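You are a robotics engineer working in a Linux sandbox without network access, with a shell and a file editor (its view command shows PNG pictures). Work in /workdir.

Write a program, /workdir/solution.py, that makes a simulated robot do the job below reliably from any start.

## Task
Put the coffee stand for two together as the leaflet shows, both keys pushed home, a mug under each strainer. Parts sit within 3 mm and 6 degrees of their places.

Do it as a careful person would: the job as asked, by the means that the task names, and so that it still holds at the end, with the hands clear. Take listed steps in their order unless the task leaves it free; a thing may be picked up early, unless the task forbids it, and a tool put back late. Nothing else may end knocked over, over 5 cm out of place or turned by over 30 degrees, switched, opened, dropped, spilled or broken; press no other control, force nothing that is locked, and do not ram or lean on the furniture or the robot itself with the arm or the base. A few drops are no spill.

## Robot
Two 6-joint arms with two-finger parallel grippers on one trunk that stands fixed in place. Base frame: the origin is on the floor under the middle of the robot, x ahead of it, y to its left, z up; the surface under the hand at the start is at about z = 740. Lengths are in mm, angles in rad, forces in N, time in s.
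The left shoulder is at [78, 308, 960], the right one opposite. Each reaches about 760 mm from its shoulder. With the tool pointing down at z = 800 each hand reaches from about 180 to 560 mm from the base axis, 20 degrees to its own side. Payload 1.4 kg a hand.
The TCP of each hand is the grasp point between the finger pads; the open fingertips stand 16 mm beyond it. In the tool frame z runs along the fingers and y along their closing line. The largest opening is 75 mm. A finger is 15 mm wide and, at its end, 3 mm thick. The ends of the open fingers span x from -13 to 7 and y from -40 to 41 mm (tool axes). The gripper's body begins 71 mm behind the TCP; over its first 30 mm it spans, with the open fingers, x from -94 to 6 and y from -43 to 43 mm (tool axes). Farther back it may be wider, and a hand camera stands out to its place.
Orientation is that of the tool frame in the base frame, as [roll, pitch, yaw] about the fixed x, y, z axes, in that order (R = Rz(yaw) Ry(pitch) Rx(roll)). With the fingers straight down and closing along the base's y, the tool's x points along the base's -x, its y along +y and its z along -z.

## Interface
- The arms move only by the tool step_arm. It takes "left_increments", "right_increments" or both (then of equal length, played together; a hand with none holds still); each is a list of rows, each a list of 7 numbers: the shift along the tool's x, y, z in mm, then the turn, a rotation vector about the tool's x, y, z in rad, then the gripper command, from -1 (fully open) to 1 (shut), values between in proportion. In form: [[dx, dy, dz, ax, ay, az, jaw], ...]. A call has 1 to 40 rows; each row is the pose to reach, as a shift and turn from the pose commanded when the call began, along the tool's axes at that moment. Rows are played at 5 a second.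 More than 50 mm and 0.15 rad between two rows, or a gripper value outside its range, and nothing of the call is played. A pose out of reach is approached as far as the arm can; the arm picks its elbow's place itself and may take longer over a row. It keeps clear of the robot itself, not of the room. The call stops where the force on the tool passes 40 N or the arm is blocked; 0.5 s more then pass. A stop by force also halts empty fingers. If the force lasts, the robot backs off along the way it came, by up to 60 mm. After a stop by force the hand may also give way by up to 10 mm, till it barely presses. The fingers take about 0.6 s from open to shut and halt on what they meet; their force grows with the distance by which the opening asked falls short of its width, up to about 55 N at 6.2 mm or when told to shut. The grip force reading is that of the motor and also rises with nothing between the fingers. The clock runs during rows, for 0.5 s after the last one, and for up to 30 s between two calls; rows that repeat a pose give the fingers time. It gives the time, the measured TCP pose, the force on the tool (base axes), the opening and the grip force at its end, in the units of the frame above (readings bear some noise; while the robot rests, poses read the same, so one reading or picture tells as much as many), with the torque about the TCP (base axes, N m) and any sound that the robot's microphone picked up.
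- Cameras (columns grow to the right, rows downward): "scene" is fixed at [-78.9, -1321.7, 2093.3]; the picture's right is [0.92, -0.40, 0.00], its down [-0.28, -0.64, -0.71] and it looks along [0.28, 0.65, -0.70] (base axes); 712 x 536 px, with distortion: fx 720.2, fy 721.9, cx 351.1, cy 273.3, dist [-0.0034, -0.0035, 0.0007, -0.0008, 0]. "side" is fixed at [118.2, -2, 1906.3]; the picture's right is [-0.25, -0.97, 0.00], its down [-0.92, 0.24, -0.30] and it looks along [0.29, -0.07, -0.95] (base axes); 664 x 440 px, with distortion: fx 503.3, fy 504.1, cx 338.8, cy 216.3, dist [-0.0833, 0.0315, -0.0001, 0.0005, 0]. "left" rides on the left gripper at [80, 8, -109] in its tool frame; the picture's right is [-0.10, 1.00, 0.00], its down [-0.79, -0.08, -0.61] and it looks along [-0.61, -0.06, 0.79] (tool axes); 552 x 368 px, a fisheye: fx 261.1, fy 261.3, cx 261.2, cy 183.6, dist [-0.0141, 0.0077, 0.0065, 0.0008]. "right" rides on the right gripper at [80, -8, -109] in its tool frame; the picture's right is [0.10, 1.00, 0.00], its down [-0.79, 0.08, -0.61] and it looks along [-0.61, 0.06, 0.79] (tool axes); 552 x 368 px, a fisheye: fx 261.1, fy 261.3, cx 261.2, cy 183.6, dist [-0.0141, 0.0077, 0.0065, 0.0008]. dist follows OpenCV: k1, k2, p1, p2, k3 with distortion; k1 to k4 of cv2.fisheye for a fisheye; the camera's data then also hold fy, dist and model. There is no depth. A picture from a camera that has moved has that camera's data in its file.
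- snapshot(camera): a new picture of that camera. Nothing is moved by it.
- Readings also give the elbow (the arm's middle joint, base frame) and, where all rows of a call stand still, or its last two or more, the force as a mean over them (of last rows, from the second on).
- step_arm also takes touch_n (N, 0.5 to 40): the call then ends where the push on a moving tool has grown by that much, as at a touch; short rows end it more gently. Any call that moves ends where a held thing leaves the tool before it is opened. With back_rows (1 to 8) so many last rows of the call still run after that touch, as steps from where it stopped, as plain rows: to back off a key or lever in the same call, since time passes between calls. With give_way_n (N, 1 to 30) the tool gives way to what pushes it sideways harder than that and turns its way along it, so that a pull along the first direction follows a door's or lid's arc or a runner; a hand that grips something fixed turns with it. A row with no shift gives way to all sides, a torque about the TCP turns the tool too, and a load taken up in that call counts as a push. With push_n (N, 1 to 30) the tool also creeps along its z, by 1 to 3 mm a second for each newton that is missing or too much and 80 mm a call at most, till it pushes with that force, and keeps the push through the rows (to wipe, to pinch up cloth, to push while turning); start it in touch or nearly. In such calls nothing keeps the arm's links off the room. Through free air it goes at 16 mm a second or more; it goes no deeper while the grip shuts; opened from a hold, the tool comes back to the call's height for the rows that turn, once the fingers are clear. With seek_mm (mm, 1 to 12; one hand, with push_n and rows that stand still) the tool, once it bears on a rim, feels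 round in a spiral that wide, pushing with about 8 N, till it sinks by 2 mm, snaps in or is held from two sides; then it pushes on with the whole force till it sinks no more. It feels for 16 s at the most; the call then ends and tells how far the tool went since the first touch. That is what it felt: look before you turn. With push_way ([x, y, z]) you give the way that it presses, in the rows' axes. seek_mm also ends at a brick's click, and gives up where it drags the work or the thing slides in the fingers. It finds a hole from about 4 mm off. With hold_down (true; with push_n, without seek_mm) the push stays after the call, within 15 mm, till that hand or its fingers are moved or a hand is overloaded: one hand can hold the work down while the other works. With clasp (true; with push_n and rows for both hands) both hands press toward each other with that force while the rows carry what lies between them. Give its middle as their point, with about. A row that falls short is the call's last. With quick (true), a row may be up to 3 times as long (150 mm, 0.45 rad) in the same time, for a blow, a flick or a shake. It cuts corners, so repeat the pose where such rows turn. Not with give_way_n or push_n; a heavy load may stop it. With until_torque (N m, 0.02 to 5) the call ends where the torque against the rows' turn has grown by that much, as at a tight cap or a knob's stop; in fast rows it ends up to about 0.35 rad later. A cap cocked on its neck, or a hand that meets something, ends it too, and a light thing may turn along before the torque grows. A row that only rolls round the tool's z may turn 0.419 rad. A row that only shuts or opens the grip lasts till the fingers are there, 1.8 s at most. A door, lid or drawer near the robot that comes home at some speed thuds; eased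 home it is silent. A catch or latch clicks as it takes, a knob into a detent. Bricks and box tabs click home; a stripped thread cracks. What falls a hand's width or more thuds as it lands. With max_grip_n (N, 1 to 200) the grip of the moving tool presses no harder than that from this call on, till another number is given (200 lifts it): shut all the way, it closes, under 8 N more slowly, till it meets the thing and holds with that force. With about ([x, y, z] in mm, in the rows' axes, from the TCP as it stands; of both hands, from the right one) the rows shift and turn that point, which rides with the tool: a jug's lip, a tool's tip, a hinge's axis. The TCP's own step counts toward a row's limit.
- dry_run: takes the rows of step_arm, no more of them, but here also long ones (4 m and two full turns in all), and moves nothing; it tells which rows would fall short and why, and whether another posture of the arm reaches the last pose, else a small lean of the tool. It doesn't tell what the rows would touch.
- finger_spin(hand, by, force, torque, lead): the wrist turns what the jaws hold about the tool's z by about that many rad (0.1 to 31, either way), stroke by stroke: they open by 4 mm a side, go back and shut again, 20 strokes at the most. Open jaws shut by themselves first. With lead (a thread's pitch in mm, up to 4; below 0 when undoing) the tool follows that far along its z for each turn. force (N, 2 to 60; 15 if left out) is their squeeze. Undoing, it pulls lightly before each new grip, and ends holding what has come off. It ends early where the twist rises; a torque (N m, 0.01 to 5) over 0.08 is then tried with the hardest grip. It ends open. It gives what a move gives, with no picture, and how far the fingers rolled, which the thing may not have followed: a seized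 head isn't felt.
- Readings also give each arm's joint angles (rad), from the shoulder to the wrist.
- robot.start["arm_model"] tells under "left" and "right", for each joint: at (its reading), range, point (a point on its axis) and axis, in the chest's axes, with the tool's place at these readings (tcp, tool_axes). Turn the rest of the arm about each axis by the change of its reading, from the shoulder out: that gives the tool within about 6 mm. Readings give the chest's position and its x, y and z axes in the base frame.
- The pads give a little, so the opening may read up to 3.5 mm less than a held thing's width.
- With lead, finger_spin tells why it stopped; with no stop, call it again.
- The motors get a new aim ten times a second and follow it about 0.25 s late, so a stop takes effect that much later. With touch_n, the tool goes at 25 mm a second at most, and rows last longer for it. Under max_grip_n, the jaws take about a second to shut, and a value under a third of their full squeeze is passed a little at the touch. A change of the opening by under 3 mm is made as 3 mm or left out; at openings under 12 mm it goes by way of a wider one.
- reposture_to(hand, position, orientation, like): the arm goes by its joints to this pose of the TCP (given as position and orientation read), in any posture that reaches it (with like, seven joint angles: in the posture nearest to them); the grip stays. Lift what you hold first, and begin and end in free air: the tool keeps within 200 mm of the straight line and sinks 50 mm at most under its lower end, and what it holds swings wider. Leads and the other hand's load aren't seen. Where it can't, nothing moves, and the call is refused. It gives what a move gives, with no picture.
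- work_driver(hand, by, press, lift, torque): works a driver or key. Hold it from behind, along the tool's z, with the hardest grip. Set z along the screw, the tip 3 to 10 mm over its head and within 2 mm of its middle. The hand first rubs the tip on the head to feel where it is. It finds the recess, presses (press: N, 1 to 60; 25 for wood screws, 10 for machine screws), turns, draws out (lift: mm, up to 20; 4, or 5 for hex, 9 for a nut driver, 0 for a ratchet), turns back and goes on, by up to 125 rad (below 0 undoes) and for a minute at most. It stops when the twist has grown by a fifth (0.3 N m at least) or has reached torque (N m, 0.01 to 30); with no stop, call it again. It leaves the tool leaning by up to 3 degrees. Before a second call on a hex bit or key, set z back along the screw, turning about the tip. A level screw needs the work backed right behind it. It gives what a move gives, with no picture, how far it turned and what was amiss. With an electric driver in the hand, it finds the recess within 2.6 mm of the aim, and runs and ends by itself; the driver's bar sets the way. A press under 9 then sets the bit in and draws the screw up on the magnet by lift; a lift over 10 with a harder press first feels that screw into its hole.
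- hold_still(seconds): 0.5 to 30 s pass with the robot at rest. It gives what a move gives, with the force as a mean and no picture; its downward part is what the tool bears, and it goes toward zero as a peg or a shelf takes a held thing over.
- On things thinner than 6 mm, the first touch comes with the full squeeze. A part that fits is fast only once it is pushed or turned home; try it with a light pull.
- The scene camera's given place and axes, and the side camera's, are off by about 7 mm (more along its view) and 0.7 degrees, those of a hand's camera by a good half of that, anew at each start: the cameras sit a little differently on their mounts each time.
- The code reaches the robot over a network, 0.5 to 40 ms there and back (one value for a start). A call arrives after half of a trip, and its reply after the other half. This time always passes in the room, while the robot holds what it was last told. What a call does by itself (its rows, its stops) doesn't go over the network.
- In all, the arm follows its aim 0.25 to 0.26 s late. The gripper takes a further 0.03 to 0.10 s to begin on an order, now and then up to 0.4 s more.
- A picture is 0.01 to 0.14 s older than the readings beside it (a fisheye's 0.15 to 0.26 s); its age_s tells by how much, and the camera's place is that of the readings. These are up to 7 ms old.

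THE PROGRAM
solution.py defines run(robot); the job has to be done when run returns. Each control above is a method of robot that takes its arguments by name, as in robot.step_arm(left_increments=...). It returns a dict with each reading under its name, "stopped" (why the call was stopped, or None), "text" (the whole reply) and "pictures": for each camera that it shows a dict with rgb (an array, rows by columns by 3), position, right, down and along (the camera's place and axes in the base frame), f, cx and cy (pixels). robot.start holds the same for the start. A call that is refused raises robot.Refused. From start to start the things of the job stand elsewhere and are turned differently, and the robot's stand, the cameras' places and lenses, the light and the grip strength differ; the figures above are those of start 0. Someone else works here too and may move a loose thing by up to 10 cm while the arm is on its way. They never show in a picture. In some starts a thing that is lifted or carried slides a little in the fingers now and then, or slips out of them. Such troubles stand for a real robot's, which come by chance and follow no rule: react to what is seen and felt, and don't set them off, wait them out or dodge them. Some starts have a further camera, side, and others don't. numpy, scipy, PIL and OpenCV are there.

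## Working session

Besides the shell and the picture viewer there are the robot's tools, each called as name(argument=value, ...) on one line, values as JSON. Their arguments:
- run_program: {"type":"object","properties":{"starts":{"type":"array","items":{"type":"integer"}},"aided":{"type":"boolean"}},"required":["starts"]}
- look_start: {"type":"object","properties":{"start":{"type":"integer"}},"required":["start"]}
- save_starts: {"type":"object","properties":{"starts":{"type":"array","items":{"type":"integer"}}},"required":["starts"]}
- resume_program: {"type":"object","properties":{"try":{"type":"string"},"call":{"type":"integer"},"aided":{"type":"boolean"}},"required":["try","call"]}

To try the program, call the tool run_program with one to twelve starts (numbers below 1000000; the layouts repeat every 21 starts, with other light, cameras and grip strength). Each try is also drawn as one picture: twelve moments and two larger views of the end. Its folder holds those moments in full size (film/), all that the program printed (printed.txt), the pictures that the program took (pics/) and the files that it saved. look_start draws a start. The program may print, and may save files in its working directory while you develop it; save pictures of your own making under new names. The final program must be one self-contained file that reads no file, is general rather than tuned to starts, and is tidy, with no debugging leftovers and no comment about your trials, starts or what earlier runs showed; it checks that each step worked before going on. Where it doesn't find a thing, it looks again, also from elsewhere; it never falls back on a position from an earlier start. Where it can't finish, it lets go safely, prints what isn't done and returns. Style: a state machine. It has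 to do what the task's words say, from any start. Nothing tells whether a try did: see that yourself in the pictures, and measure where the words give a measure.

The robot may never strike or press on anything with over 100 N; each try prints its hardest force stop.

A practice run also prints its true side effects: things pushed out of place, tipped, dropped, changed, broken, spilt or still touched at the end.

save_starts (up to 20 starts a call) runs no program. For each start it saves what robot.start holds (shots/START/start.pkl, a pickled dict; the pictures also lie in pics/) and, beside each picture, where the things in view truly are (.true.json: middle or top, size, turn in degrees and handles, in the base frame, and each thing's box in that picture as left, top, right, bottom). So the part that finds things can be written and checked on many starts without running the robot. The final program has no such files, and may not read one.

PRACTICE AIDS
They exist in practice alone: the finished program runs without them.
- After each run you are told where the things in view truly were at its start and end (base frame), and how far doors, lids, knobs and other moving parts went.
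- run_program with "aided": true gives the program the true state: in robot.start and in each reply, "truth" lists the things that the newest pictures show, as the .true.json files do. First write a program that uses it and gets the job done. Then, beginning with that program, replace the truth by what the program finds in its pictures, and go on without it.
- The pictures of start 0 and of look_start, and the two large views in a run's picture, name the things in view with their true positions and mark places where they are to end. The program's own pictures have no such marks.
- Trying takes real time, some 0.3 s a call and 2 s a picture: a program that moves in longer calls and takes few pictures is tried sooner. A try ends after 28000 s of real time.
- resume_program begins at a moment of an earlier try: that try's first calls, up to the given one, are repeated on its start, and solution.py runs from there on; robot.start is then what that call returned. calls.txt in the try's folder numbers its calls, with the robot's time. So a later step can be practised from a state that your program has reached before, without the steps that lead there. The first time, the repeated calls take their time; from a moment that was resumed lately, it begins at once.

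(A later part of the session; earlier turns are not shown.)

```bash
cd /workdir; ls; ls src dev; wc -l src/*
```

```text
dev
pics
runs
shots
solution.py
src
start0
tmp
dev:
base.py
cal1.py
cal2.py
cal3.py
common.py
e1.py
e2.py
e3.py
e4.py
edge0.py
lib.py
mk.sh
ov.py
t_col.py
t_det.py
t_finger.py
t_replay.py

src:
a_geometry.py
b_shapes.py
c_belief.py
d_view.py
e_world.py
  162 src/a_geometry.py
  249 src/b_shapes.py
  109 src/c_belief.py
  263 src/d_view.py
  193 src/e_world.py
  976 total
```

```bash
cd /workdir; cat src/a_geometry.py src/b_shapes.py
```

```text
"""Puts the coffee stand for two together, in the order that its leaflet shows.

The parts are known by their shapes. Their outlines are fitted to the pictures, and a Kalman filter draws from
these fits where the parts are and how far the arms and cameras are off their readings. A planner picks the
grasps, with a set-down or a hand-over where one grasp can't take a part to its place. A state machine carries
the plan out and checks every step. Lengths are in mm; poses are 4 x 4 matrices, often in stacks.
"""
import heapq
import itertools
from dataclasses import dataclass
from functools import cached_property

import cv2
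import numpy as np
from scipy.spatial import ConvexHull
from scipy.spatial.transform import Rotation

HANDS = ("left", "right")
OTHER = {"left": "right", "right": "left"}
TABLE = 740.0
X, Y, Z = 0, 1, 2
RANDOM = np.random.default_rng(0)


# ---------------------------------------------------------------------------------------------------- poses

def pose(place=(0, 0, 0), axes=np.eye(3)):
    place, axes = np.asarray(place, float), np.asarray(axes, float)
    matrix = np.zeros(np.broadcast_shapes(place.shape[:-1], axes.shape[:-2]) + (4, 4))
    matrix[..., :3, :3], matrix[..., :3, 3], matrix[..., 3, 3] = axes, place, 1
    return matrix


def rotation(axis, angle):
    i, j = (axis + 1) % 3, (axis + 2) % 3
    matrix = np.zeros(np.shape(angle) + (3, 3))
    matrix[..., axis, axis] = 1
    matrix[..., i, i] = matrix[..., j, j] = np.cos(angle)
    matrix[..., j, i], matrix[..., i, j] = np.sin(angle), -np.sin(angle)
    return matrix


def shift(x=0, y=0, z=0):
    return pose(np.stack(np.broadcast_arrays(x, y, z), -1))


def turn(axis, degrees):
    return pose(axes=rotation(axis, np.radians(degrees)))


def inverse(matrix):
    axes = matrix[..., :3, :3].swapaxes(-1, -2)
    return pose(-(axes @ matrix[..., :3, 3:])[..., 0], axes)


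def carry(matrix, points):
    """The points as each pose of the stack places them."""
    return np.asarray(points, float) @ matrix[..., :3, :3].swapaxes(-1, -2) + matrix[..., None, :3, 3]


def from_twist(twist):
    twist = np.array(twist, float)
    return pose(twist[..., :3], Rotation.from_rotvec(twist[..., 3:]).as_matrix())


def to_twist(matrix):
    return np.concatenate([matrix[..., :3, 3], Rotation.from_matrix(matrix[..., :3, :3]).as_rotvec()], -1)


def adjoint(matrix):
    """Turns a small twist about a frame's own axes into one about the base frame's."""
    axes, result = matrix[:3, :3], np.zeros((6, 6))
    result[:3, :3] = result[3:, 3:] = axes
    result[:3, 3:] = np.cross(matrix[:3, 3], axes.T).T
    return result


def apart(first, second):
    """The distance and the angle, in degrees, between two poses."""
    step = inverse(first) @ second
    cosine = (np.trace(step[..., :3, :3], axis1=-2, axis2=-1) - 1) / 2
    return length(step[..., :3, 3]), np.degrees(np.arccos(cosine.clip(-1, 1)))


def length(vectors):
    return np.linalg.norm(vectors, axis=-1)


def unit(vectors):
    return vectors / np.maximum(length(vectors), 1e-9)[..., None]


def spread(millimetres, degrees):
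    return np.r_[np.broadcast_to(millimetres, 3), np.radians(np.broadcast_to(degrees, 3))]


def grid(*ranges):
    return [values.ravel() for values in np.meshgrid(*ranges, indexing="ij")]


def flat(poses):
    return poses.reshape(-1, 4, 4)


# ----------------------------------------------------------------------------------------------------- arms

WAIST = {"left": np.array([60.0, 300, 960]), "right": np.array([60.0, -300, 960])}
LOWEST = np.array([-2.5, -1.536, 0.24, -1.536, -1.536, -2.059])
HIGHEST = np.array([2.5, 2.059, 3.054, 1.536, 1.536, 2.059])
SHOULDER, UPPER_ARM, FOREARM, WRIST_LINK = 20.0, 264.0, np.array([245.0, 0, 60]), 74.0
FLANGE = np.array([[0, 0, 1.0], [0, 1, 0], [-1, 0, 0]])
WRIST_TO_TCP = np.array([44, 0, 166.3])


def forward(hand, angles):
    """The tool's pose at these joint angles, and a point on each joint's axis with that axis."""
    waist, shoulder, elbow, pitch, yaw, roll = np.moveaxis(angles, -1, 0)
    plane = rotation(Z, waist)
    at_shoulder = WAIST[hand] + SHOULDER * plane[..., X]
    at_elbow = at_shoulder + UPPER_ARM * (plane @ rotation(Y, shoulder))[..., Z]
    at_pitch = at_elbow + plane @ rotation(Y, shoulder + elbow - np.pi / 2) @ FOREARM
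    link = plane @ rotation(Y, shoulder + elbow + pitch - np.pi / 2)
    at_wrist = at_pitch + WRIST_LINK * link[..., X]
    axes = link @ rotation(Z, yaw) @ rotation(X, roll) @ FLANGE
    points = [np.broadcast_to(WAIST[hand], at_wrist.shape), at_shoulder, at_elbow, at_pitch, at_wrist, at_wrist]
    directions = [plane[..., Z], plane[..., Y], plane[..., Y], plane[..., Y], link[..., Z], axes[..., Z]]
    return pose(at_wrist + axes @ WRIST_TO_TCP, axes), np.stack(points, -2), np.stack(directions, -2)


def backward(hand, tools):
    """The joint angles for these tool poses, and the room left to the nearest limit (below 0: out of reach)."""
    wrist = tools[..., :3, 3] - tools[..., :3, :3] @ WRIST_TO_TCP - WAIST[hand]
    waist = np.arctan2(wrist[..., Y], wrist[..., X])
    axes = rotation(Z, -waist) @ tools[..., :3, :3] @ FLANGE.T
    slope = np.arctan2(-axes[..., 2, 0], axes[..., 0, 0])
    yaw, roll = np.arcsin(axes[..., 1, 0].clip(-1, 1)), np.arctan2(-axes[..., 1, 2], axes[..., 1, 1])
    out = length(wrist[..., :2]) - SHOULDER - WRIST_LINK * np.cos(slope)
    up = wrist[..., Z] + WRIST_LINK * np.sin(slope)
    span, forearm = np.hypot(out, up), length(FOREARM)
    bend = np.arccos(((span ** 2 - UPPER_ARM ** 2 - forearm ** 2) / (2 * UPPER_ARM * forearm)).clip(-1, 1))
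    shoulder = np.arctan2(out, up) - np.arctan2(forearm * np.sin(bend), UPPER_ARM + forearm * np.cos(bend))
    elbow = bend + np.arctan2(FOREARM[Z], FOREARM[X])
    angles = np.stack([waist, shoulder, elbow, slope - shoulder - elbow + np.pi / 2, yaw, roll], -1)
    room = np.minimum(angles - LOWEST, HIGHEST - angles)
    room[..., 2] = np.minimum(room[..., 2], (UPPER_ARM + forearm - span) / 60)
    return angles, room.min(-1)


def gravity_torques(points, directions, tool, load):
    """The torque, in N m, that the links and a load (kg, place) put on each joint."""
    masses = [(1.3, (points[1] + points[2]) / 2, 2), (1.0, (points[2] + points[3]) / 2, 3), (0.45, points[3], 3),
              (0.4, points[4], 4), (0.7, carry(tool, [[-40, 0, -110]])[0], 6), (*load, 6)]
    torques = np.zeros(6)
    for mass, place, joints in masses:
        torques[:joints] += (np.cross(place - points, [0, 0, -9.81e-3 * mass]) * directions).sum(1)[:joints]
    return torques


def pointing(place, yaw=0, pitch=0, roll=0):
    """The tool at a place: fingers down, swung up by pitch toward the direction yaw, and rolled about them."""
    return pose(place) @ turn(Z, yaw) @ turn(Y, 180 - np.asarray(pitch)) @ turn(Z, roll)


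# --------------------------------------------------------------------------------------------------- shapes

def oblong(half_x, half_y, z, x=0, y=0):
    return np.array([[x + a * half_x, y + b * half_y, z] for a, b in ((-1, -1), (1, -1), (1, 1), (-1, 1))], float)


def circle(radius, z, x=0, y=0, corners=40):
    angles = np.arange(corners) * 2 * np.pi / corners
    return np.c_[x + radius * np.cos(angles), y + radius * np.sin(angles), np.full(corners, z)]


def box(x, y, z):
    return np.array(list(itertools.product(x, y, z)), float)


def loft(*sections):
    return np.vstack(sections)


def rod(start, end, radius, corners=12):
    axis = unit(np.subtract(end, start).astype(float))
    across = unit(np.cross(axis, [0.6, 0.64, 0.48]))
    ring = circle(radius, 0, corners=corners)[:, :2] @ np.array([across, np.cross(axis, across)])
    return loft(ring + start, ring + end)


def faces(corners):
    return np.unique(ConvexHull(corners).equations.round(5), axis=0)


class Bore:
    """A hole that is cut from a rim into a shape, along a vector; it is blind or goes through."""

    def __init__(self, rim, way, through=True):
        way = np.array(way, float)
        beyond = unit(way) * 200
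        self.faces = faces(loft(rim - beyond, rim + way + beyond * through))
        self.rims = [(rim, -unit(way)), (rim + way, unit(way))][:1 + through]


class Shape:
    """Convex solids, each with its colour, less some bores. It knows its edges, distances and lines of sight."""

    def __init__(self, solids, bores=()):
        self.colours = [colour for colour, _ in solids]
        self.solids = [corners for _, corners in solids]
        self.faces = [faces(corners) for corners in self.solids]
        self.bores = bores
        self.corners = np.vstack(self.solids)
        self.low, self.high = self.corners.min(0), self.corners.max(0)
        self.middle, self.radius = (self.low + self.high) / 2, length(self.high - self.low) / 2

    def creases(self):
        """Every edge: its ends, the normals of its two faces and the solid that it belongs to."""
        for index, corners in enumerate(self.solids):
            hull = ConvexHull(corners)
            for face, neighbours in enumerate(hull.neighbors):
                for corner, other in enumerate(neighbours):
                    normals = hull.equations[[face, other], :3]
                    if other > face and normals[0] @ normals[1] < 0.99999:
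                        yield *corners[np.delete(hull.simplices[face], corner)], *normals, index
        for bore in self.bores:
            for rim, normal in bore.rims:
                for start, end in zip(rim, np.roll(rim, 1, 0)):
                    yield start, end, normal, unit(np.cross(normal, start - end)) * np.sign(
                        np.cross(normal, start - end) @ (rim.mean(0) - start)), 0

    @cached_property
    def edges(self):
        """Points along the edges, about 1.5 mm apart."""
        rows = []
        for start, end, first, second, solid in self.creases():
            count = max(1, round(length(end - start) / 1.5))
            step = (end - start) / count
            rows += [np.r_[start + (k + 0.5) * step, step, first, second, solid] for k in range(count)]
        rows = np.array(rows)
        for a, b in ((0.3, -0.15), (-0.15, 0.3)):
            rows = rows[self.distance(rows[:, :3] + a * rows[:, 6:9] + b * rows[:, 9:12]) > 0.05]
        colours = np.array([COLOUR_INDEX[colour] for colour in self.colours])[rows[:, 12].astype(int)]
        return Edges(rows[:, :3], rows[:, 3:6], rows[:, 6:9], rows[:, 9:12], colours)

    @cached_property
    def skin(self):
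        """Points on the edges and faces, about 7 mm apart, that stand for the shape in tests for collisions."""
        lattice = np.stack(grid(*[np.linspace(a, b, int((b - a) / 8) + 2) for a, b in zip(self.low, self.high)]), 1)
        points = loft(self.edges.points, lattice[self.distance(lattice) < 0.1])
        return points[np.sort(np.unique(np.round(points / 7), axis=0, return_index=True)[1])]

    @cached_property
    def body(self):
        """Some points inside the first solid, whose colour the shape goes by."""
        points = RANDOM.uniform(self.solids[0].min(0), self.solids[0].max(0), (2000, 3))
        return points[self.distance(points) < -0.5][:40]

    def distance(self, points):
        """The signed distance of points from the shape; it errs on the short side."""
        def beyond(planes):
            return (points @ planes[:, :3].T + planes[:, 3]).max(-1)

        result = np.min([beyond(planes) for planes in self.faces], 0)
        for bore in self.bores:
            result = np.maximum(result, -beyond(bore.faces))
        return result

    def hides(self, eye, points, swell):
        """Which points the shape, grown by swell, hides from the eye."""
        def passage(planes, growth):
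            speed = (points - eye) @ planes[:, :3].T
            share = (growth - planes[:, :3] @ eye - planes[:, 3]) / np.where(speed == 0, 1e-12, speed)
            return np.where(speed < 0, share, 0).max(1), np.where(speed >= 0, share, 1).min(1)

        hidden = np.zeros(len(points), bool)
        gaps = [passage(bore.faces, -swell) for bore in self.bores]
        for planes in self.faces:
            enters, leaves = passage(planes, swell)
            blocked = enters < leaves
            for opens, closes in gaps:
                blocked &= (opens > enters) | (closes < leaves)
            hidden |= blocked
        return hidden


@dataclass
class Edges:
    points: np.ndarray
    steps: np.ndarray
    first: np.ndarray
    second: np.ndarray
    colours: np.ndarray

    def __getitem__(self, chosen):
        return Edges(*(values[chosen] for values in vars(self).values()))

    def __len__(self):
        return len(self.points)

    def moved(self, by):
        axes = by[:3, :3].T
        return Edges(carry(by, self.points), self.steps @ axes, self.first @ axes, self.second @ axes, self.colours)

    @staticmethod
    def joined(parts):
        return Edges(*map(np.concatenate, zip(*[vars(part).values() for part in parts])))


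# Colours against the table's, in logarithms (brightness, red to green, green to blue): in glare, in shade, scatter.
COLOURS = {
    "table": ((0.5, -0.05, -0.08), (-0.9, 0.09, 0.13), 0.03),
    "teak": ((-0.1, 0.14, -0.1), (-1.0, 0.34, 0.25), 0.045),
    "rosewood": ((-0.3, 0.1, -0.29), (-1.0, 0.55, -0.16), 0.05),
    "ebony": ((-0.7, 0.02, -0.26), (-1.6, 0.15, -0.08), 0.06),
    "clay": ((-0.1, 0.2, -0.15), (-1.1, 0.68, 0.4), 0.1),
    "red": ((-0.2, 0.65, -0.1), (-0.6, 1.15, 0.65), 0.16),
    "blue": ((-0.3, -0.2, -0.58), (-0.7, -0.7, -1.0), 0.1),
    "white": ((0.8, -0.17, -0.32), (-0.1, -0.12, -0.24), 0.04),
    "grey": ((-0.6, -0.18, -0.34), (-1.8, -0.17, -0.33), 0.04),
}
COLOUR_INDEX = {name: index for index, name in enumerate(COLOURS)}

SIDES = (-1, 1)
CUP_X, POST_X, CREST_Y = 56.0, 125.0, 42.5
BASE = Shape(
    [("rosewood", box((-155, 155), (-70, 70), (0, 33)))],
    [Bore(circle(36.5, 33, side * CUP_X), (0, 0, -3), through=False) for side in SIDES]
    + [Bore(oblong(6.3, 15.4, 33, side * POST_X), (0, 0, -21), through=False) for side in SIDES])
BOARD = Shape(
    [("teak", box((-105, 105), (-55, 55), (0, 14))), ("teak", box((-158, 158), (-26, 26), (0, 14)))],
    [Bore(circle(37, 14, side * CUP_X), (0, 0, -14)) for side in SIDES]
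    + [Bore(oblong(6.5, 15.5, 14, side * POST_X), (0, 0, -14)) for side in SIDES]
    + [Bore(oblong(10.5, 4.3, 14, 0, CREST_Y), (0, 0, -14))])
POST = Shape(
    [("teak", box((-9, 9), (-25, 25), (20, 195))),
     ("teak", loft(oblong(5, 14, 0), oblong(6, 15, 1.7), oblong(6, 15, 20))),
     ("teak", loft(oblong(6, 15, 195), oblong(6, 15, 231), oblong(4.2, 13, 234)))],
    [Bore(np.array([[6, -4.3, 209], [6, 4.3, 209], [6, 4.3, 223], [6, -4.3, 223]]), (-12, 0, 0))])
KEY = Shape(
    [("ebony", box((-24, -8), (-9, 9), (0, 20))),
     ("ebony", loft(box((-8, 15.5), (-4, 4), (0, 12)), box([24], (-2.2, 2.2), (0, 7.3))))])
CREST = Shape(
    [("red", loft(*[box((-x, x), (-4, 4), [z]) for x, z in ((40, 16), (40, 38.7), (26, 56.5), (2, 64))])),
     ("red", box((-10, 10), (-4, 4), (0, 16)))])
DISH = Shape([("clay", loft(circle(33.6, 0), circle(35, 16)))], [Bore(circle(31.5, 16), (0, 0, -13), through=False)])
MUG = Shape(
    [("blue", loft(circle(27.2, 0), circle(27.5, 62))), ("blue", rod((27, 0, 51), (44, 0, 49), 3)),
     ("blue", rod((47, 0, 47), (47, 0, 21), 3)), ("blue", rod((44, 0, 19), (27, 0, 15), 3))],
    [Bore(circle(25, 62), (0, 0, -59), through=False)])
STRAINER = Shape(
    [("white", loft(circle(42, 75), circle(42, 78.4))), ("table", rod((0, -52, 84), (0, -86, 84), 6, 16)),
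     ("table", loft(*[circle(r, z, corners=20) for r, z in ((33, 75), (28, 45), (19, 18), (7, 0))]))],
    [Bore(circle(31.6, 78.4), (0, 0, -3.4), through=False)])
RACK = Shape(
    [("table", box((-98, 98), (-47, 47), (90, 102))), ("table", box((-98, -86), (-47, 47), (0, 90))),
     ("table", box((86, 98), (-47, 47), (0, 90)))],
    [Bore(circle(37, 102, side * 47.5), (0, 0, -12)) for side in SIDES])
HOLDER = Shape([("table", box((-45, 45), (5, 15), (0, 20))), ("table", box((-45, 45), (-15, -5), (0, 20))),
                ("table", box((-56, 56), (-15, 15), (0, 3.5)))])
LEAFLET = Shape([("white", carry(turn(X, 60), box((-210, 210), (0, 297), (-2, 0))))])

# A finger as cross-sections along the tool's z: z, its span in x, and its span outward from the pad.
FINGER = np.array([[15.9, -5.1, 5.5, 0.5, 3.3], [9, -9.5, 6.3, 0.1, 4.2], [0, -18.8, 5.9, 0.5, 5.7],
                   [-18, -32.8, 7, 1.1, 9.1], [-38, -50.6, 6.9, 2.3, 18], [-50, -70, 7, 3, 22.7],
                   [-62, -90, 7, 2, 24.5]])
FINGERS = [Shape([("grey", loft(*[box(row[1:3], side * row[3:], row[:1]) for row in FINGER[k:k + 2]]))
                  for k in range(len(FINGER) - 1)]) for side in SIDES]
PALM = Shape([("grey", box((-94, 8), (-50, 50), (-95, -57)))])


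def string(start, end, radius, count):
    """Balls (x, y, z, radius) in a row."""
    centres = np.linspace(start, end, count, axis=-2)
    return np.concatenate([centres, np.full(centres.shape[:-1] + (1,), float(radius))], -1)


def finger_balls(side):
    rows = []
    for z, count in ((14.5, 3), (9, 4), (2, 4), (-7, 4), (-18, 4), (-32, 4), (-48, 4)):
        low, high, thick = (np.interp(-z, -FINGER[:, 0], FINGER[:, k]) for k in (1, 2, 4))
        radius, low, high = thick / 2, min(low, -7), max(high, 7)
        rows.append(string([low + radius, side * radius, z], [high - radius, side * radius, z], radius, count))
    return loft(*rows)


FINGER_BALLS = loft(*map(finger_balls, SIDES))
HAND_BALLS = loft(
    *[string([x, -36, -75], [x, 36, -75], 16, 4) for x in (-80, -44, -8)],
    string([-44, 0, -105], [-44, 0, -170], 34, 3), string([0, 0, -115], [60, 0, -117], 12, 4))
CAMERA_BALL = {"left": [86, 8, -117, 18], "right": [86, -8, -117, 18]}


def hand_balls(hand, gap):
    """The gripper as balls in the tool's frame; its fingers come first and its camera last."""
    fingers = FINGER_BALLS.copy()
    fingers[:, Y] += np.sign(fingers[:, Y]) * gap / 2
    return loft(fingers, HAND_BALLS, CAMERA_BALL[hand])


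def link_balls(points, directions):
    """The arm from its shoulder to its wrist as balls, given the joints' points and axes."""
    shoulder, elbow, pitch, wrist = np.moveaxis(points[..., 1:5, :], -2, 0)
    across, up = directions[..., 1, :], directions[..., 4, :]
    knuckle = elbow + 0.057 * (pitch - elbow) + 0.231 * np.cross(pitch - elbow, across)
    return np.concatenate([string(shoulder, elbow, 42, 6), string(knuckle, pitch, 37, 7),
                           string(wrist, wrist + 70 * up, 40, 3)], -2)


def place_balls(poses, balls):
    centres = carry(poses, balls[:, :3])
    return np.concatenate([centres, np.broadcast_to(balls[:, 3:], centres.shape[:-1] + (1,))], -1)
```

```bash
cd /workdir; cat src/c_belief.py src/d_view.py
```

```text
# ------------------------------------------------------------------------------------------ what is believed

class Belief:
    """A Kalman filter over small corrections to poses and to the arms' joint readings."""

    def __init__(self):
        self.mean, self.covariance = np.zeros(0), np.zeros((0, 0))

    def claim(self, sigmas):
        slots = np.arange(len(sigmas)) + len(self.mean)
        self.mean, self.covariance = np.pad(self.mean, (0, len(slots))), np.pad(self.covariance, (0, len(slots)))
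        self.covariance[slots, slots] = np.square(sigmas)
        return slots

    def fade(self, slots, kept, covariance):
        """Keeps only a share of what is known about these slots; the rest is drawn anew."""
        self.mean[slots] *= kept
        self.covariance[slots] *= np.reshape(kept, (-1, 1))
        self.covariance[:, slots] *= kept
        self.covariance[np.ix_(slots, slots)] += (1 - np.square(kept)) * covariance

    def about(self, rows):
        return rows @ self.covariance @ rows.T

    def learn(self, rows, information, pull, floor):
        """Takes in a measurement of rows @ (truth - mean), in information form, that is no surer than floor."""
        link = self.covariance @ rows.T
        gain = link @ np.linalg.inv(np.eye(len(rows)) + information @ (rows @ link + floor))
        self.mean += gain @ pull
        self.covariance -= gain @ information @ link.T
        self.covariance = (self.covariance + self.covariance.T) / 2


class Frame:
    """An uncertain pose, relative to a parent or (with none) to the base frame."""

    def __init__(self, belief, local, sigmas, parent=None):
        self.belief, self.slots = belief, belief.claim(np.zeros(6))
        self.put(local, sigmas, parent)

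    def put(self, local, sigmas, parent=None, pivot=(0, 0, 0)):
        """Starts afresh at a pose; the sigmas go by the parent's axes, and turns by the frame's own pivot."""
        self.anchor, self.parent = local, parent
        change = adjoint(inverse(local) @ pose(carry(local, [pivot])[0]))
        self.belief.fade(self.slots, 0.0, change @ np.diag(np.square(sigmas)) @ change.T)

    @property
    def local(self):
        return self.anchor @ from_twist(self.belief.mean[self.slots])

    @property
    def pose(self):
        return self.parent.pose @ self.local if self.parent else self.local

    def jacobian(self):
        rows = self.parent.jacobian() if self.parent else np.zeros((6, len(self.belief.mean)))
        rows[:, self.slots] += adjoint(self.pose)
        return rows


class Linkage:
    """Where a tool truly is, given its readings: the arm's foot and joints are off, sag and have some play."""
    PLAY = np.radians([0.12, 0.12, 0.12, 0.2, 0.25, 0.25])

    def __init__(self, belief, hand, angles):
        self.belief, self.hand, self.angles = belief, hand, angles
        self.foot = Frame(belief, pose(WAIST[hand]), spread((9, 7, 5), 0.5))
        self.offset = belief.claim(np.radians([0.7, 0.7, 0.7, 2.5, 2.5, 2.5]))
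        self.sag = belief.claim(np.radians([0.01, 0.1, 0.15, 0.6, 0.6, 0.6]))
        self.play = belief.claim(self.PLAY)
        belief.mean[self.sag] = np.radians([0, 0.05, 0.05, 0.8, 1.1, 0.5])
        self.load = (0.0, np.zeros(3))

    def moved_to(self, angles):
        travel = np.abs(angles - self.angles)
        self.belief.fade(self.play, np.exp(-(travel + travel.mean()) / 0.5), np.diag(self.PLAY ** 2))
        self.angles = angles

    def torques(self, angles):
        tool, points, directions = forward(self.hand, angles)
        return gravity_torques(points, directions, tool, (self.load[0], carry(tool, [self.load[1]])[0]))

    def slack(self, angles):
        mean = self.belief.mean
        return mean[self.offset] + mean[self.play] + mean[self.sag] * self.torques(angles)

    @property
    def stance(self):
        return self.foot.pose @ pose(-WAIST[self.hand])

    @property
    def pose(self):
        return self.stance @ forward(self.hand, self.angles + self.slack(self.angles))[0]

    def reach(self, tools):
        """The joint readings that truly put the tool at these poses, and the room left to the joints' limits."""
        angles, room = backward(self.hand, inverse(self.stance) @ tools)
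        angles = angles - self.slack(angles if angles.ndim == 1 else self.angles)
        return angles, np.minimum(room, np.minimum(angles - LOWEST, HIGHEST - angles).min(-1))

    def jacobian(self):
        _, points, directions = forward(self.hand, self.angles + self.slack(self.angles))
        screws = adjoint(self.stance) @ np.c_[np.cross(points, directions), directions].T
        rows = self.foot.jacobian()
        rows[:, self.offset] = rows[:, self.play] = screws
        rows[:, self.sag] = screws * self.torques(self.angles)
        return rows


# ------------------------------------------------------------------------------------------------- pictures

def camera_pose(picture):
    axes = np.array([picture["right"], picture["down"], picture["along"]], float).T
    return pose(picture["position"], Rotation.from_matrix(axes).as_matrix())


def opponent(rgb):
    """Brightness, red against green and green against blue."""
    return np.asarray(rgb, np.float32) @ np.float32([[1 / 3, 1, 0], [1 / 3, -1, 1], [1 / 3, 0, -1]])


CELL = 6
PLAN = np.stack(np.meshgrid(np.arange(-60, 1000, CELL), np.arange(-1000, 1000, CELL), indexing="ij"), -1)


class View:
    """A picture, with its lens and the frame of its camera."""
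    DIRECTIONS = 8

    def __init__(self, picture, frame):
        self.rgb, self.frame = np.ascontiguousarray(picture["rgb"], np.uint8), frame
        self.fisheye = "fisheye" in str(picture.get("model"))
        self.focus = np.array([picture["f"], picture.get("fy", picture["f"])])
        self.centre = np.array([picture["cx"], picture["cy"]])
        self.lens = np.r_[picture.get("dist", []), np.zeros(5)][:5]
        self.size = np.array(self.rgb.shape[1::-1])
        self.edge_maps = {}

    def pixels(self, points):
        """Where points, given in the camera's frame, show."""
        if self.fisheye:
            radius = np.maximum(np.hypot(points[..., X], points[..., Y]), 1e-6)
            angle = np.minimum(np.arctan2(radius, points[..., Z]), 1.5)
            bent = angle * np.polyval([*self.lens[3::-1], 1], angle ** 2)
            return points[..., :2] * (bent / radius)[..., None] * self.focus + self.centre
        k1, k2, p1, p2, k3 = self.lens
        x, y = np.moveaxis((points[..., :2] / np.maximum(points[..., 2:], 1)).clip(-1.2, 1.2), -1, 0)
        square = x * x + y * y
        gain = np.polyval([k3, k2, k1, 1], square)
        bent = [x * gain + 2 * p1 * x * y + p2 * (square + 2 * x * x),
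                y * gain + 2 * p2 * x * y + p1 * (square + 2 * y * y)]
        return np.stack(bent, -1) * self.focus + self.centre

    def shows(self, pixels):
        inside = ((pixels > 4) & (pixels < self.size - 5)).all(-1)
        return inside & (length((pixels - self.centre) / self.focus) < 1.05)

    def pick(self, maps, layer, pixels):
        columns, rows = np.moveaxis((pixels + 0.5).clip(0, self.size - 1).astype(np.int32), -1, 0)
        return maps[layer, rows, columns]

    @cached_property
    def smooth(self):
        return cv2.GaussianBlur(self.rgb.astype(np.float32), (0, 0), 0.6)

    def from_above(self, image, height):
        """An image of the picture's size, laid out over the plan of the table as it shows at this height."""
        pixels = self.pixels(carry(inverse(self.frame.pose), np.c_[PLAN.reshape(-1, 2), np.full(PLAN.size // 2, height)]))
        pixels[~self.shows(pixels)] = -9
        return cv2.remap(image, pixels.astype(np.float32).reshape(PLAN.shape), None, cv2.INTER_LINEAR)

    @cached_property
    def likeness(self):
        """For each colour, how likely each pixel is to be of it. The table's own colour serves as the measure."""
        shades = opponent(np.log(self.smooth + 8))
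        samples, table = self.from_above(shades, TABLE).reshape(-1, 3), np.float32([4.6, 0.16, 0.31])
        for width in (0.14, 0.08, 0.05):
            near = length((samples - table) * [0.12, 1, 1]) < width
            table = np.median(samples[near], 0) if near.sum() > 100 else table
        layers = []
        for glare, shade, scatter in COLOURS.values():
            scale = np.float32([0.35, scatter, scatter])
            offsets, line = (shades - table - np.float32(glare)) / scale, np.subtract(shade, glare, dtype="f") / scale
            offsets -= (offsets @ line / (line @ line)).clip(0, 1)[..., None] * line
            layers.append((1 + (offsets ** 2).sum(-1) / 4) ** -4)
        return layers / (np.sum(layers, 0) + 0.02)

    def edge_map(self, reach):
        """For each direction, how clearly an edge that faces this way passes within reach of each pixel."""
        if reach not in self.edge_maps:
            kernel = np.ones((reach, reach))
            self.edge_maps[reach] = np.array([cv2.GaussianBlur(cv2.dilate(layer, kernel), (0, 0), reach / 2)
                                              for layer in self.edge_strengths])
        return self.edge_maps[reach]

    @cached_property
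    def edge_strengths(self):
        shades = opponent(np.log(cv2.GaussianBlur(self.smooth, (0, 0), 0.8) + 25)) * np.float32([1, 1.6, 1.1])
        dx, dy = cv2.Sobel(shades, -1, 1, 0) / 8, cv2.Sobel(shades, -1, 0, 1) / 8
        xx, xy, yy = (dx * dx).sum(2), (dx * dy).sum(2), (dy * dy).sum(2)
        layers = []
        for angle in np.arange(self.DIRECTIONS) * np.pi / self.DIRECTIONS:
            cos, sin = float(np.cos(angle)), float(np.sin(angle))
            across = np.maximum(xx * cos ** 2 + 2 * xy * cos * sin + yy * sin ** 2, 0)
            power = np.maximum(np.sqrt(across) - 1.5 * np.sqrt(np.maximum(xx + yy - across, 0)), 0) ** 2
            layers.append(power / (power + 0.035 ** 2))
        return layers

    def direction(self, normals):
        angle = np.arctan2(normals[..., Y], normals[..., X])
        return np.round(angle * self.DIRECTIONS / np.pi).astype(np.int32) % self.DIRECTIONS

    def nearest_edges(self, pixels, normals, sigma):
        """How far along each normal the likeliest edge lies, and how much it counts."""
        steps = np.arange(-2 * sigma - 2, 2 * sigma + 2.01, 0.5)
        sideways = np.multiply.outer([-1, 0, 1], normals[:, ::-1] * [1, -1])
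        spots = (pixels + sideways)[:, :, None] + steps[:, None] * normals[:, None]
        profile = np.mean([cv2.remap(self.smooth, line.astype(np.float32), None, cv2.INTER_LINEAR,
                                     borderMode=cv2.BORDER_REPLICATE) for line in spots], 0)
        change = profile[:, 2:] - profile[:, :-2]
        slope = length(opponent(change) * [1, 1.2, 1])
        contrast = length(opponent(change / (profile[:, 1:-1] + 25)) * [1, 1.6, 1.1])[:, 1:-1]
        before, here, after = slope[:, :-2], slope[:, 1:-1], slope[:, 2:]
        offsets = steps[2:-2] + (0.25 * (before - after) / np.minimum(before - 2 * here + after, -1e-6)).clip(-0.3, 0.3)
        weights = (here > before) * (here >= after) * contrast ** 2 / (contrast ** 2 + 0.06 ** 2)
        weights *= np.exp(-0.5 * (offsets / sigma) ** 2)
        best = np.arange(len(pixels)), weights.argmax(1)
        return offsets[best], weights[best]

    def project(self, edges, relative):
        """The pixels of edge points at these poses in the camera's frame, with the edges' outward normals."""
        pixels = self.pixels(carry(relative, edges.points))
        along = self.pixels(carry(relative, edges.points + edges.steps)) - pixels
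        outward = self.pixels(carry(relative, edges.points + 0.3 * (edges.first + edges.second))) - pixels
        normals = unit(along[..., ::-1] * [1, -1])
        return pixels, normals * np.where((normals * outward).sum(-1) < 0, -1, 1)[..., None], length(along)


def facing(edges, relative):
    """Which edge points are on the silhouette, and which on creases that face the camera."""
    sight = unit(inverse(relative)[..., None, :3, 3] - edges.points)
    first, second = (sight * edges.first).sum(-1), (sight * edges.second).sum(-1)
    return (first > 0) != (second > 0), (np.minimum(first, second) > 0.12) & ((edges.first * edges.second).sum(1) < 0.5)


class Blockers:
    """What may stand between a camera and a thing: shapes at their poses, and balls."""

    def __init__(self, shapes, balls):
        self.shapes, self.balls = shapes, balls

    def hide(self, eye, points):
        hidden = self.near_lines(eye, points, self.balls).any(1)
        for shape, placed in self.shapes:
            bound = np.c_[carry(placed, [shape.middle]), shape.radius + 1]
            near = np.flatnonzero(self.near_lines(eye, points, bound)[:, 0] & ~hidden)
            if len(near):
                into = inverse(placed)
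                hidden[near] = shape.hides(carry(into, [eye])[0], carry(into, points[near]), 0.5)
        return hidden

    @staticmethod
    def near_lines(eye, points, balls):
        lines, centres = points - eye, balls[:, :3] - eye
        squares, products = (lines ** 2).sum(1)[:, None], lines @ centres.T
        share = (products / squares).clip(0, 1)
        return (centres ** 2).sum(1) - 2 * share * products + share ** 2 * squares < balls[:, 3] ** 2


def visible_edges(view, shape, relative, blockers, spacing):
    """The edge points of a shape that show in the view, some pixels apart."""
    edges = shape.edges[np.logical_or(*facing(shape.edges, relative))]
    pixels, _, steps = view.project(edges, relative)
    run = np.cumsum(steps) / spacing
    edges = edges[view.shows(pixels) & (np.floor(run) > np.floor(run - steps / spacing))]
    edges = edges[~shape.hides(inverse(relative)[:3, 3], edges.points, -0.3)]
    camera = view.frame.pose
    return edges[~blockers.hide(camera[:3, 3], carry(camera @ relative, edges.points))]


def pixel_rates(view, points, relative):
    """How the points' pixels change with a twist of their frame."""
    placed = carry(relative, points)
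    rates = np.stack([view.pixels(placed + 0.1 * axis) - view.pixels(placed) for axis in relative[:3, :3].T], 2) * 10
    return np.concatenate([rates, np.cross(points[:, None], rates)], 2)


def search(view, edges, relative, covariance):
    """The twist within the covariance that lays the edges best on the picture's, found from coarse to fine."""
    if len(edges) < 8:
        return np.zeros(6)
    values, vectors = np.linalg.eigh(covariance)
    scale = vectors * np.sqrt(values.clip(0))
    edges = edges[::len(edges) // 110 + 1]
    stray = np.sqrt(np.mean((pixel_rates(view, edges.points, relative) @ scale) ** 2) * 12)
    seeds = np.zeros((1, 6))
    if stray < 1.2:
        return seeds[0]
    directions = view.direction(view.project(edges, relative)[1])
    weights = np.where(facing(edges, relative)[0], 1, 0.5)
    rounds = [(9, 1.2, int(min(8000, 20 * stray ** 2)))] * bool(stray > 5)
    for reach, width, count in rounds + [(5, min(1.2, 5 / stray), 900), (3, min(0.6, 2 / stray), 600)]:
        draws = seeds[np.arange(count) % len(seeds)] + RANDOM.normal(size=(count, 6)) * width
        pixels = view.pixels(carry(relative @ from_twist(draws @ scale.T), edges.points))
        found = np.where(view.shows(pixels), view.pick(view.edge_map(reach), directions, pixels), 0.2)
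        scores = found @ weights / weights.sum() - 0.003 * (draws ** 2).sum(1)
        seeds = draws[np.argsort(-scores)[:30]]
    return scale @ seeds[0]


@dataclass
class Fit:
    """The likeliest twist of a thing, what the edges alone say of it, and how well and at how many points they fit."""
    twist: np.ndarray
    information: np.ndarray
    pull: np.ndarray
    quality: float
    points: int


def fit_edges(view, shape, relative, covariance, blockers, twist):
    """Draws a shape's edges onto the picture's, by Gauss-Newton steps from a twist. Its outline may swell a bit."""
    prior = np.linalg.inv(covariance + np.diag(spread(0.05, 0.02) ** 2))
    for step, sigma in enumerate((2.5, 1.8, 1.3, 1.0, 1.0)):
        placed = relative @ from_twist(twist)
        if step in (0, 3):
            edges = visible_edges(view, shape, placed, blockers, 3)
            silhouette = facing(edges, placed)[0]
        if len(edges) < 8:
            return Fit(twist, np.zeros((6, 6)), np.zeros(6), 0, len(edges))
        pixels, normals, _ = view.project(edges, placed)
        offsets, found = view.nearest_edges(pixels, normals, sigma)
        weights = found * np.where(silhouette, 1, 0.5) / sigma ** 2
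        rows = np.c_[np.einsum("ni,nij->nj", normals, pixel_rates(view, edges.points, placed)), silhouette]
        normal, pull = rows.T @ (rows * weights[:, None]), rows.T @ (weights * offsets)
        swell = normal[:6, 6] / (normal[6, 6] + 1 / 0.3 ** 2)
        information, pull = normal[:6, :6] - np.outer(swell, normal[6, :6]), pull[:6] - swell * pull[6]
        pull = pull + information @ twist
        twist = np.linalg.solve(information + prior, pull)
    return Fit(twist, information, pull, np.average(found, weights=np.where(silhouette, 1, 0.3)), len(edges))


def sightings(view, shape, rests, area, unexplained):
    """The likeliest poses, well apart, of a shape that rests in one of these ways within an area of the plan."""
    likeness = view.likeness[COLOUR_INDEX[shape.colours[0]]] * unexplained
    stride = 1 + (shape.radius > 100) + (shape.radius > 200)
    poses = []
    for rest in rests:
        middle = carry(rest, shape.body).mean(0)
        weight = cv2.GaussianBlur(view.from_above(likeness, TABLE + middle[Z]), (0, 0), shape.radius / 3 / CELL)
        cells = PLAN[::stride, ::stride][((weight * area)[::stride, ::stride] > 0.1)]
        cells = RANDOM.permutation(cells)[:1500 // len(rests)]
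        turned = turn(Z, np.arange(0, 360, 6 if stride > 1 else 15)) @ shift(*-middle[:2]) @ rest
        poses.append(flat(shift(*cells.T, TABLE)[:, None] @ turned))
    poses = np.concatenate(poses)
    relative = inverse(view.frame.pose) @ poses
    colour = view.pick(likeness[None], 0, view.pixels(carry(relative, shape.body))).mean(1)
    best = np.argsort(-colour)[:min(3000, (colour > 0.15).sum())]
    edges = shape.edges[np.logical_or(*facing(shape.edges, relative[best[:300:10]])).any(0)]
    edges = edges[::len(edges) // 220 + 1]
    pixels, normals, steps = view.project(edges, relative[best])
    weights = facing(edges, relative[best])[0] * (steps + 1e-3)
    found = view.pick(view.edge_map(5), view.direction(normals), pixels)
    scores = colour[best] + 1.5 * (found * weights).sum(1) / (weights.sum(1) + 1e-9)
    left, chosen = poses[best[np.argsort(-scores)]], []
    while len(left) and len(chosen) < 8:
        chosen.append(left[0])
        distance, angle = apart(left[0] @ pose(shape.middle), left @ pose(shape.middle))
        left = left[(distance > 8 + shape.radius / 6) | (angle > 100)]
    return chosen
```

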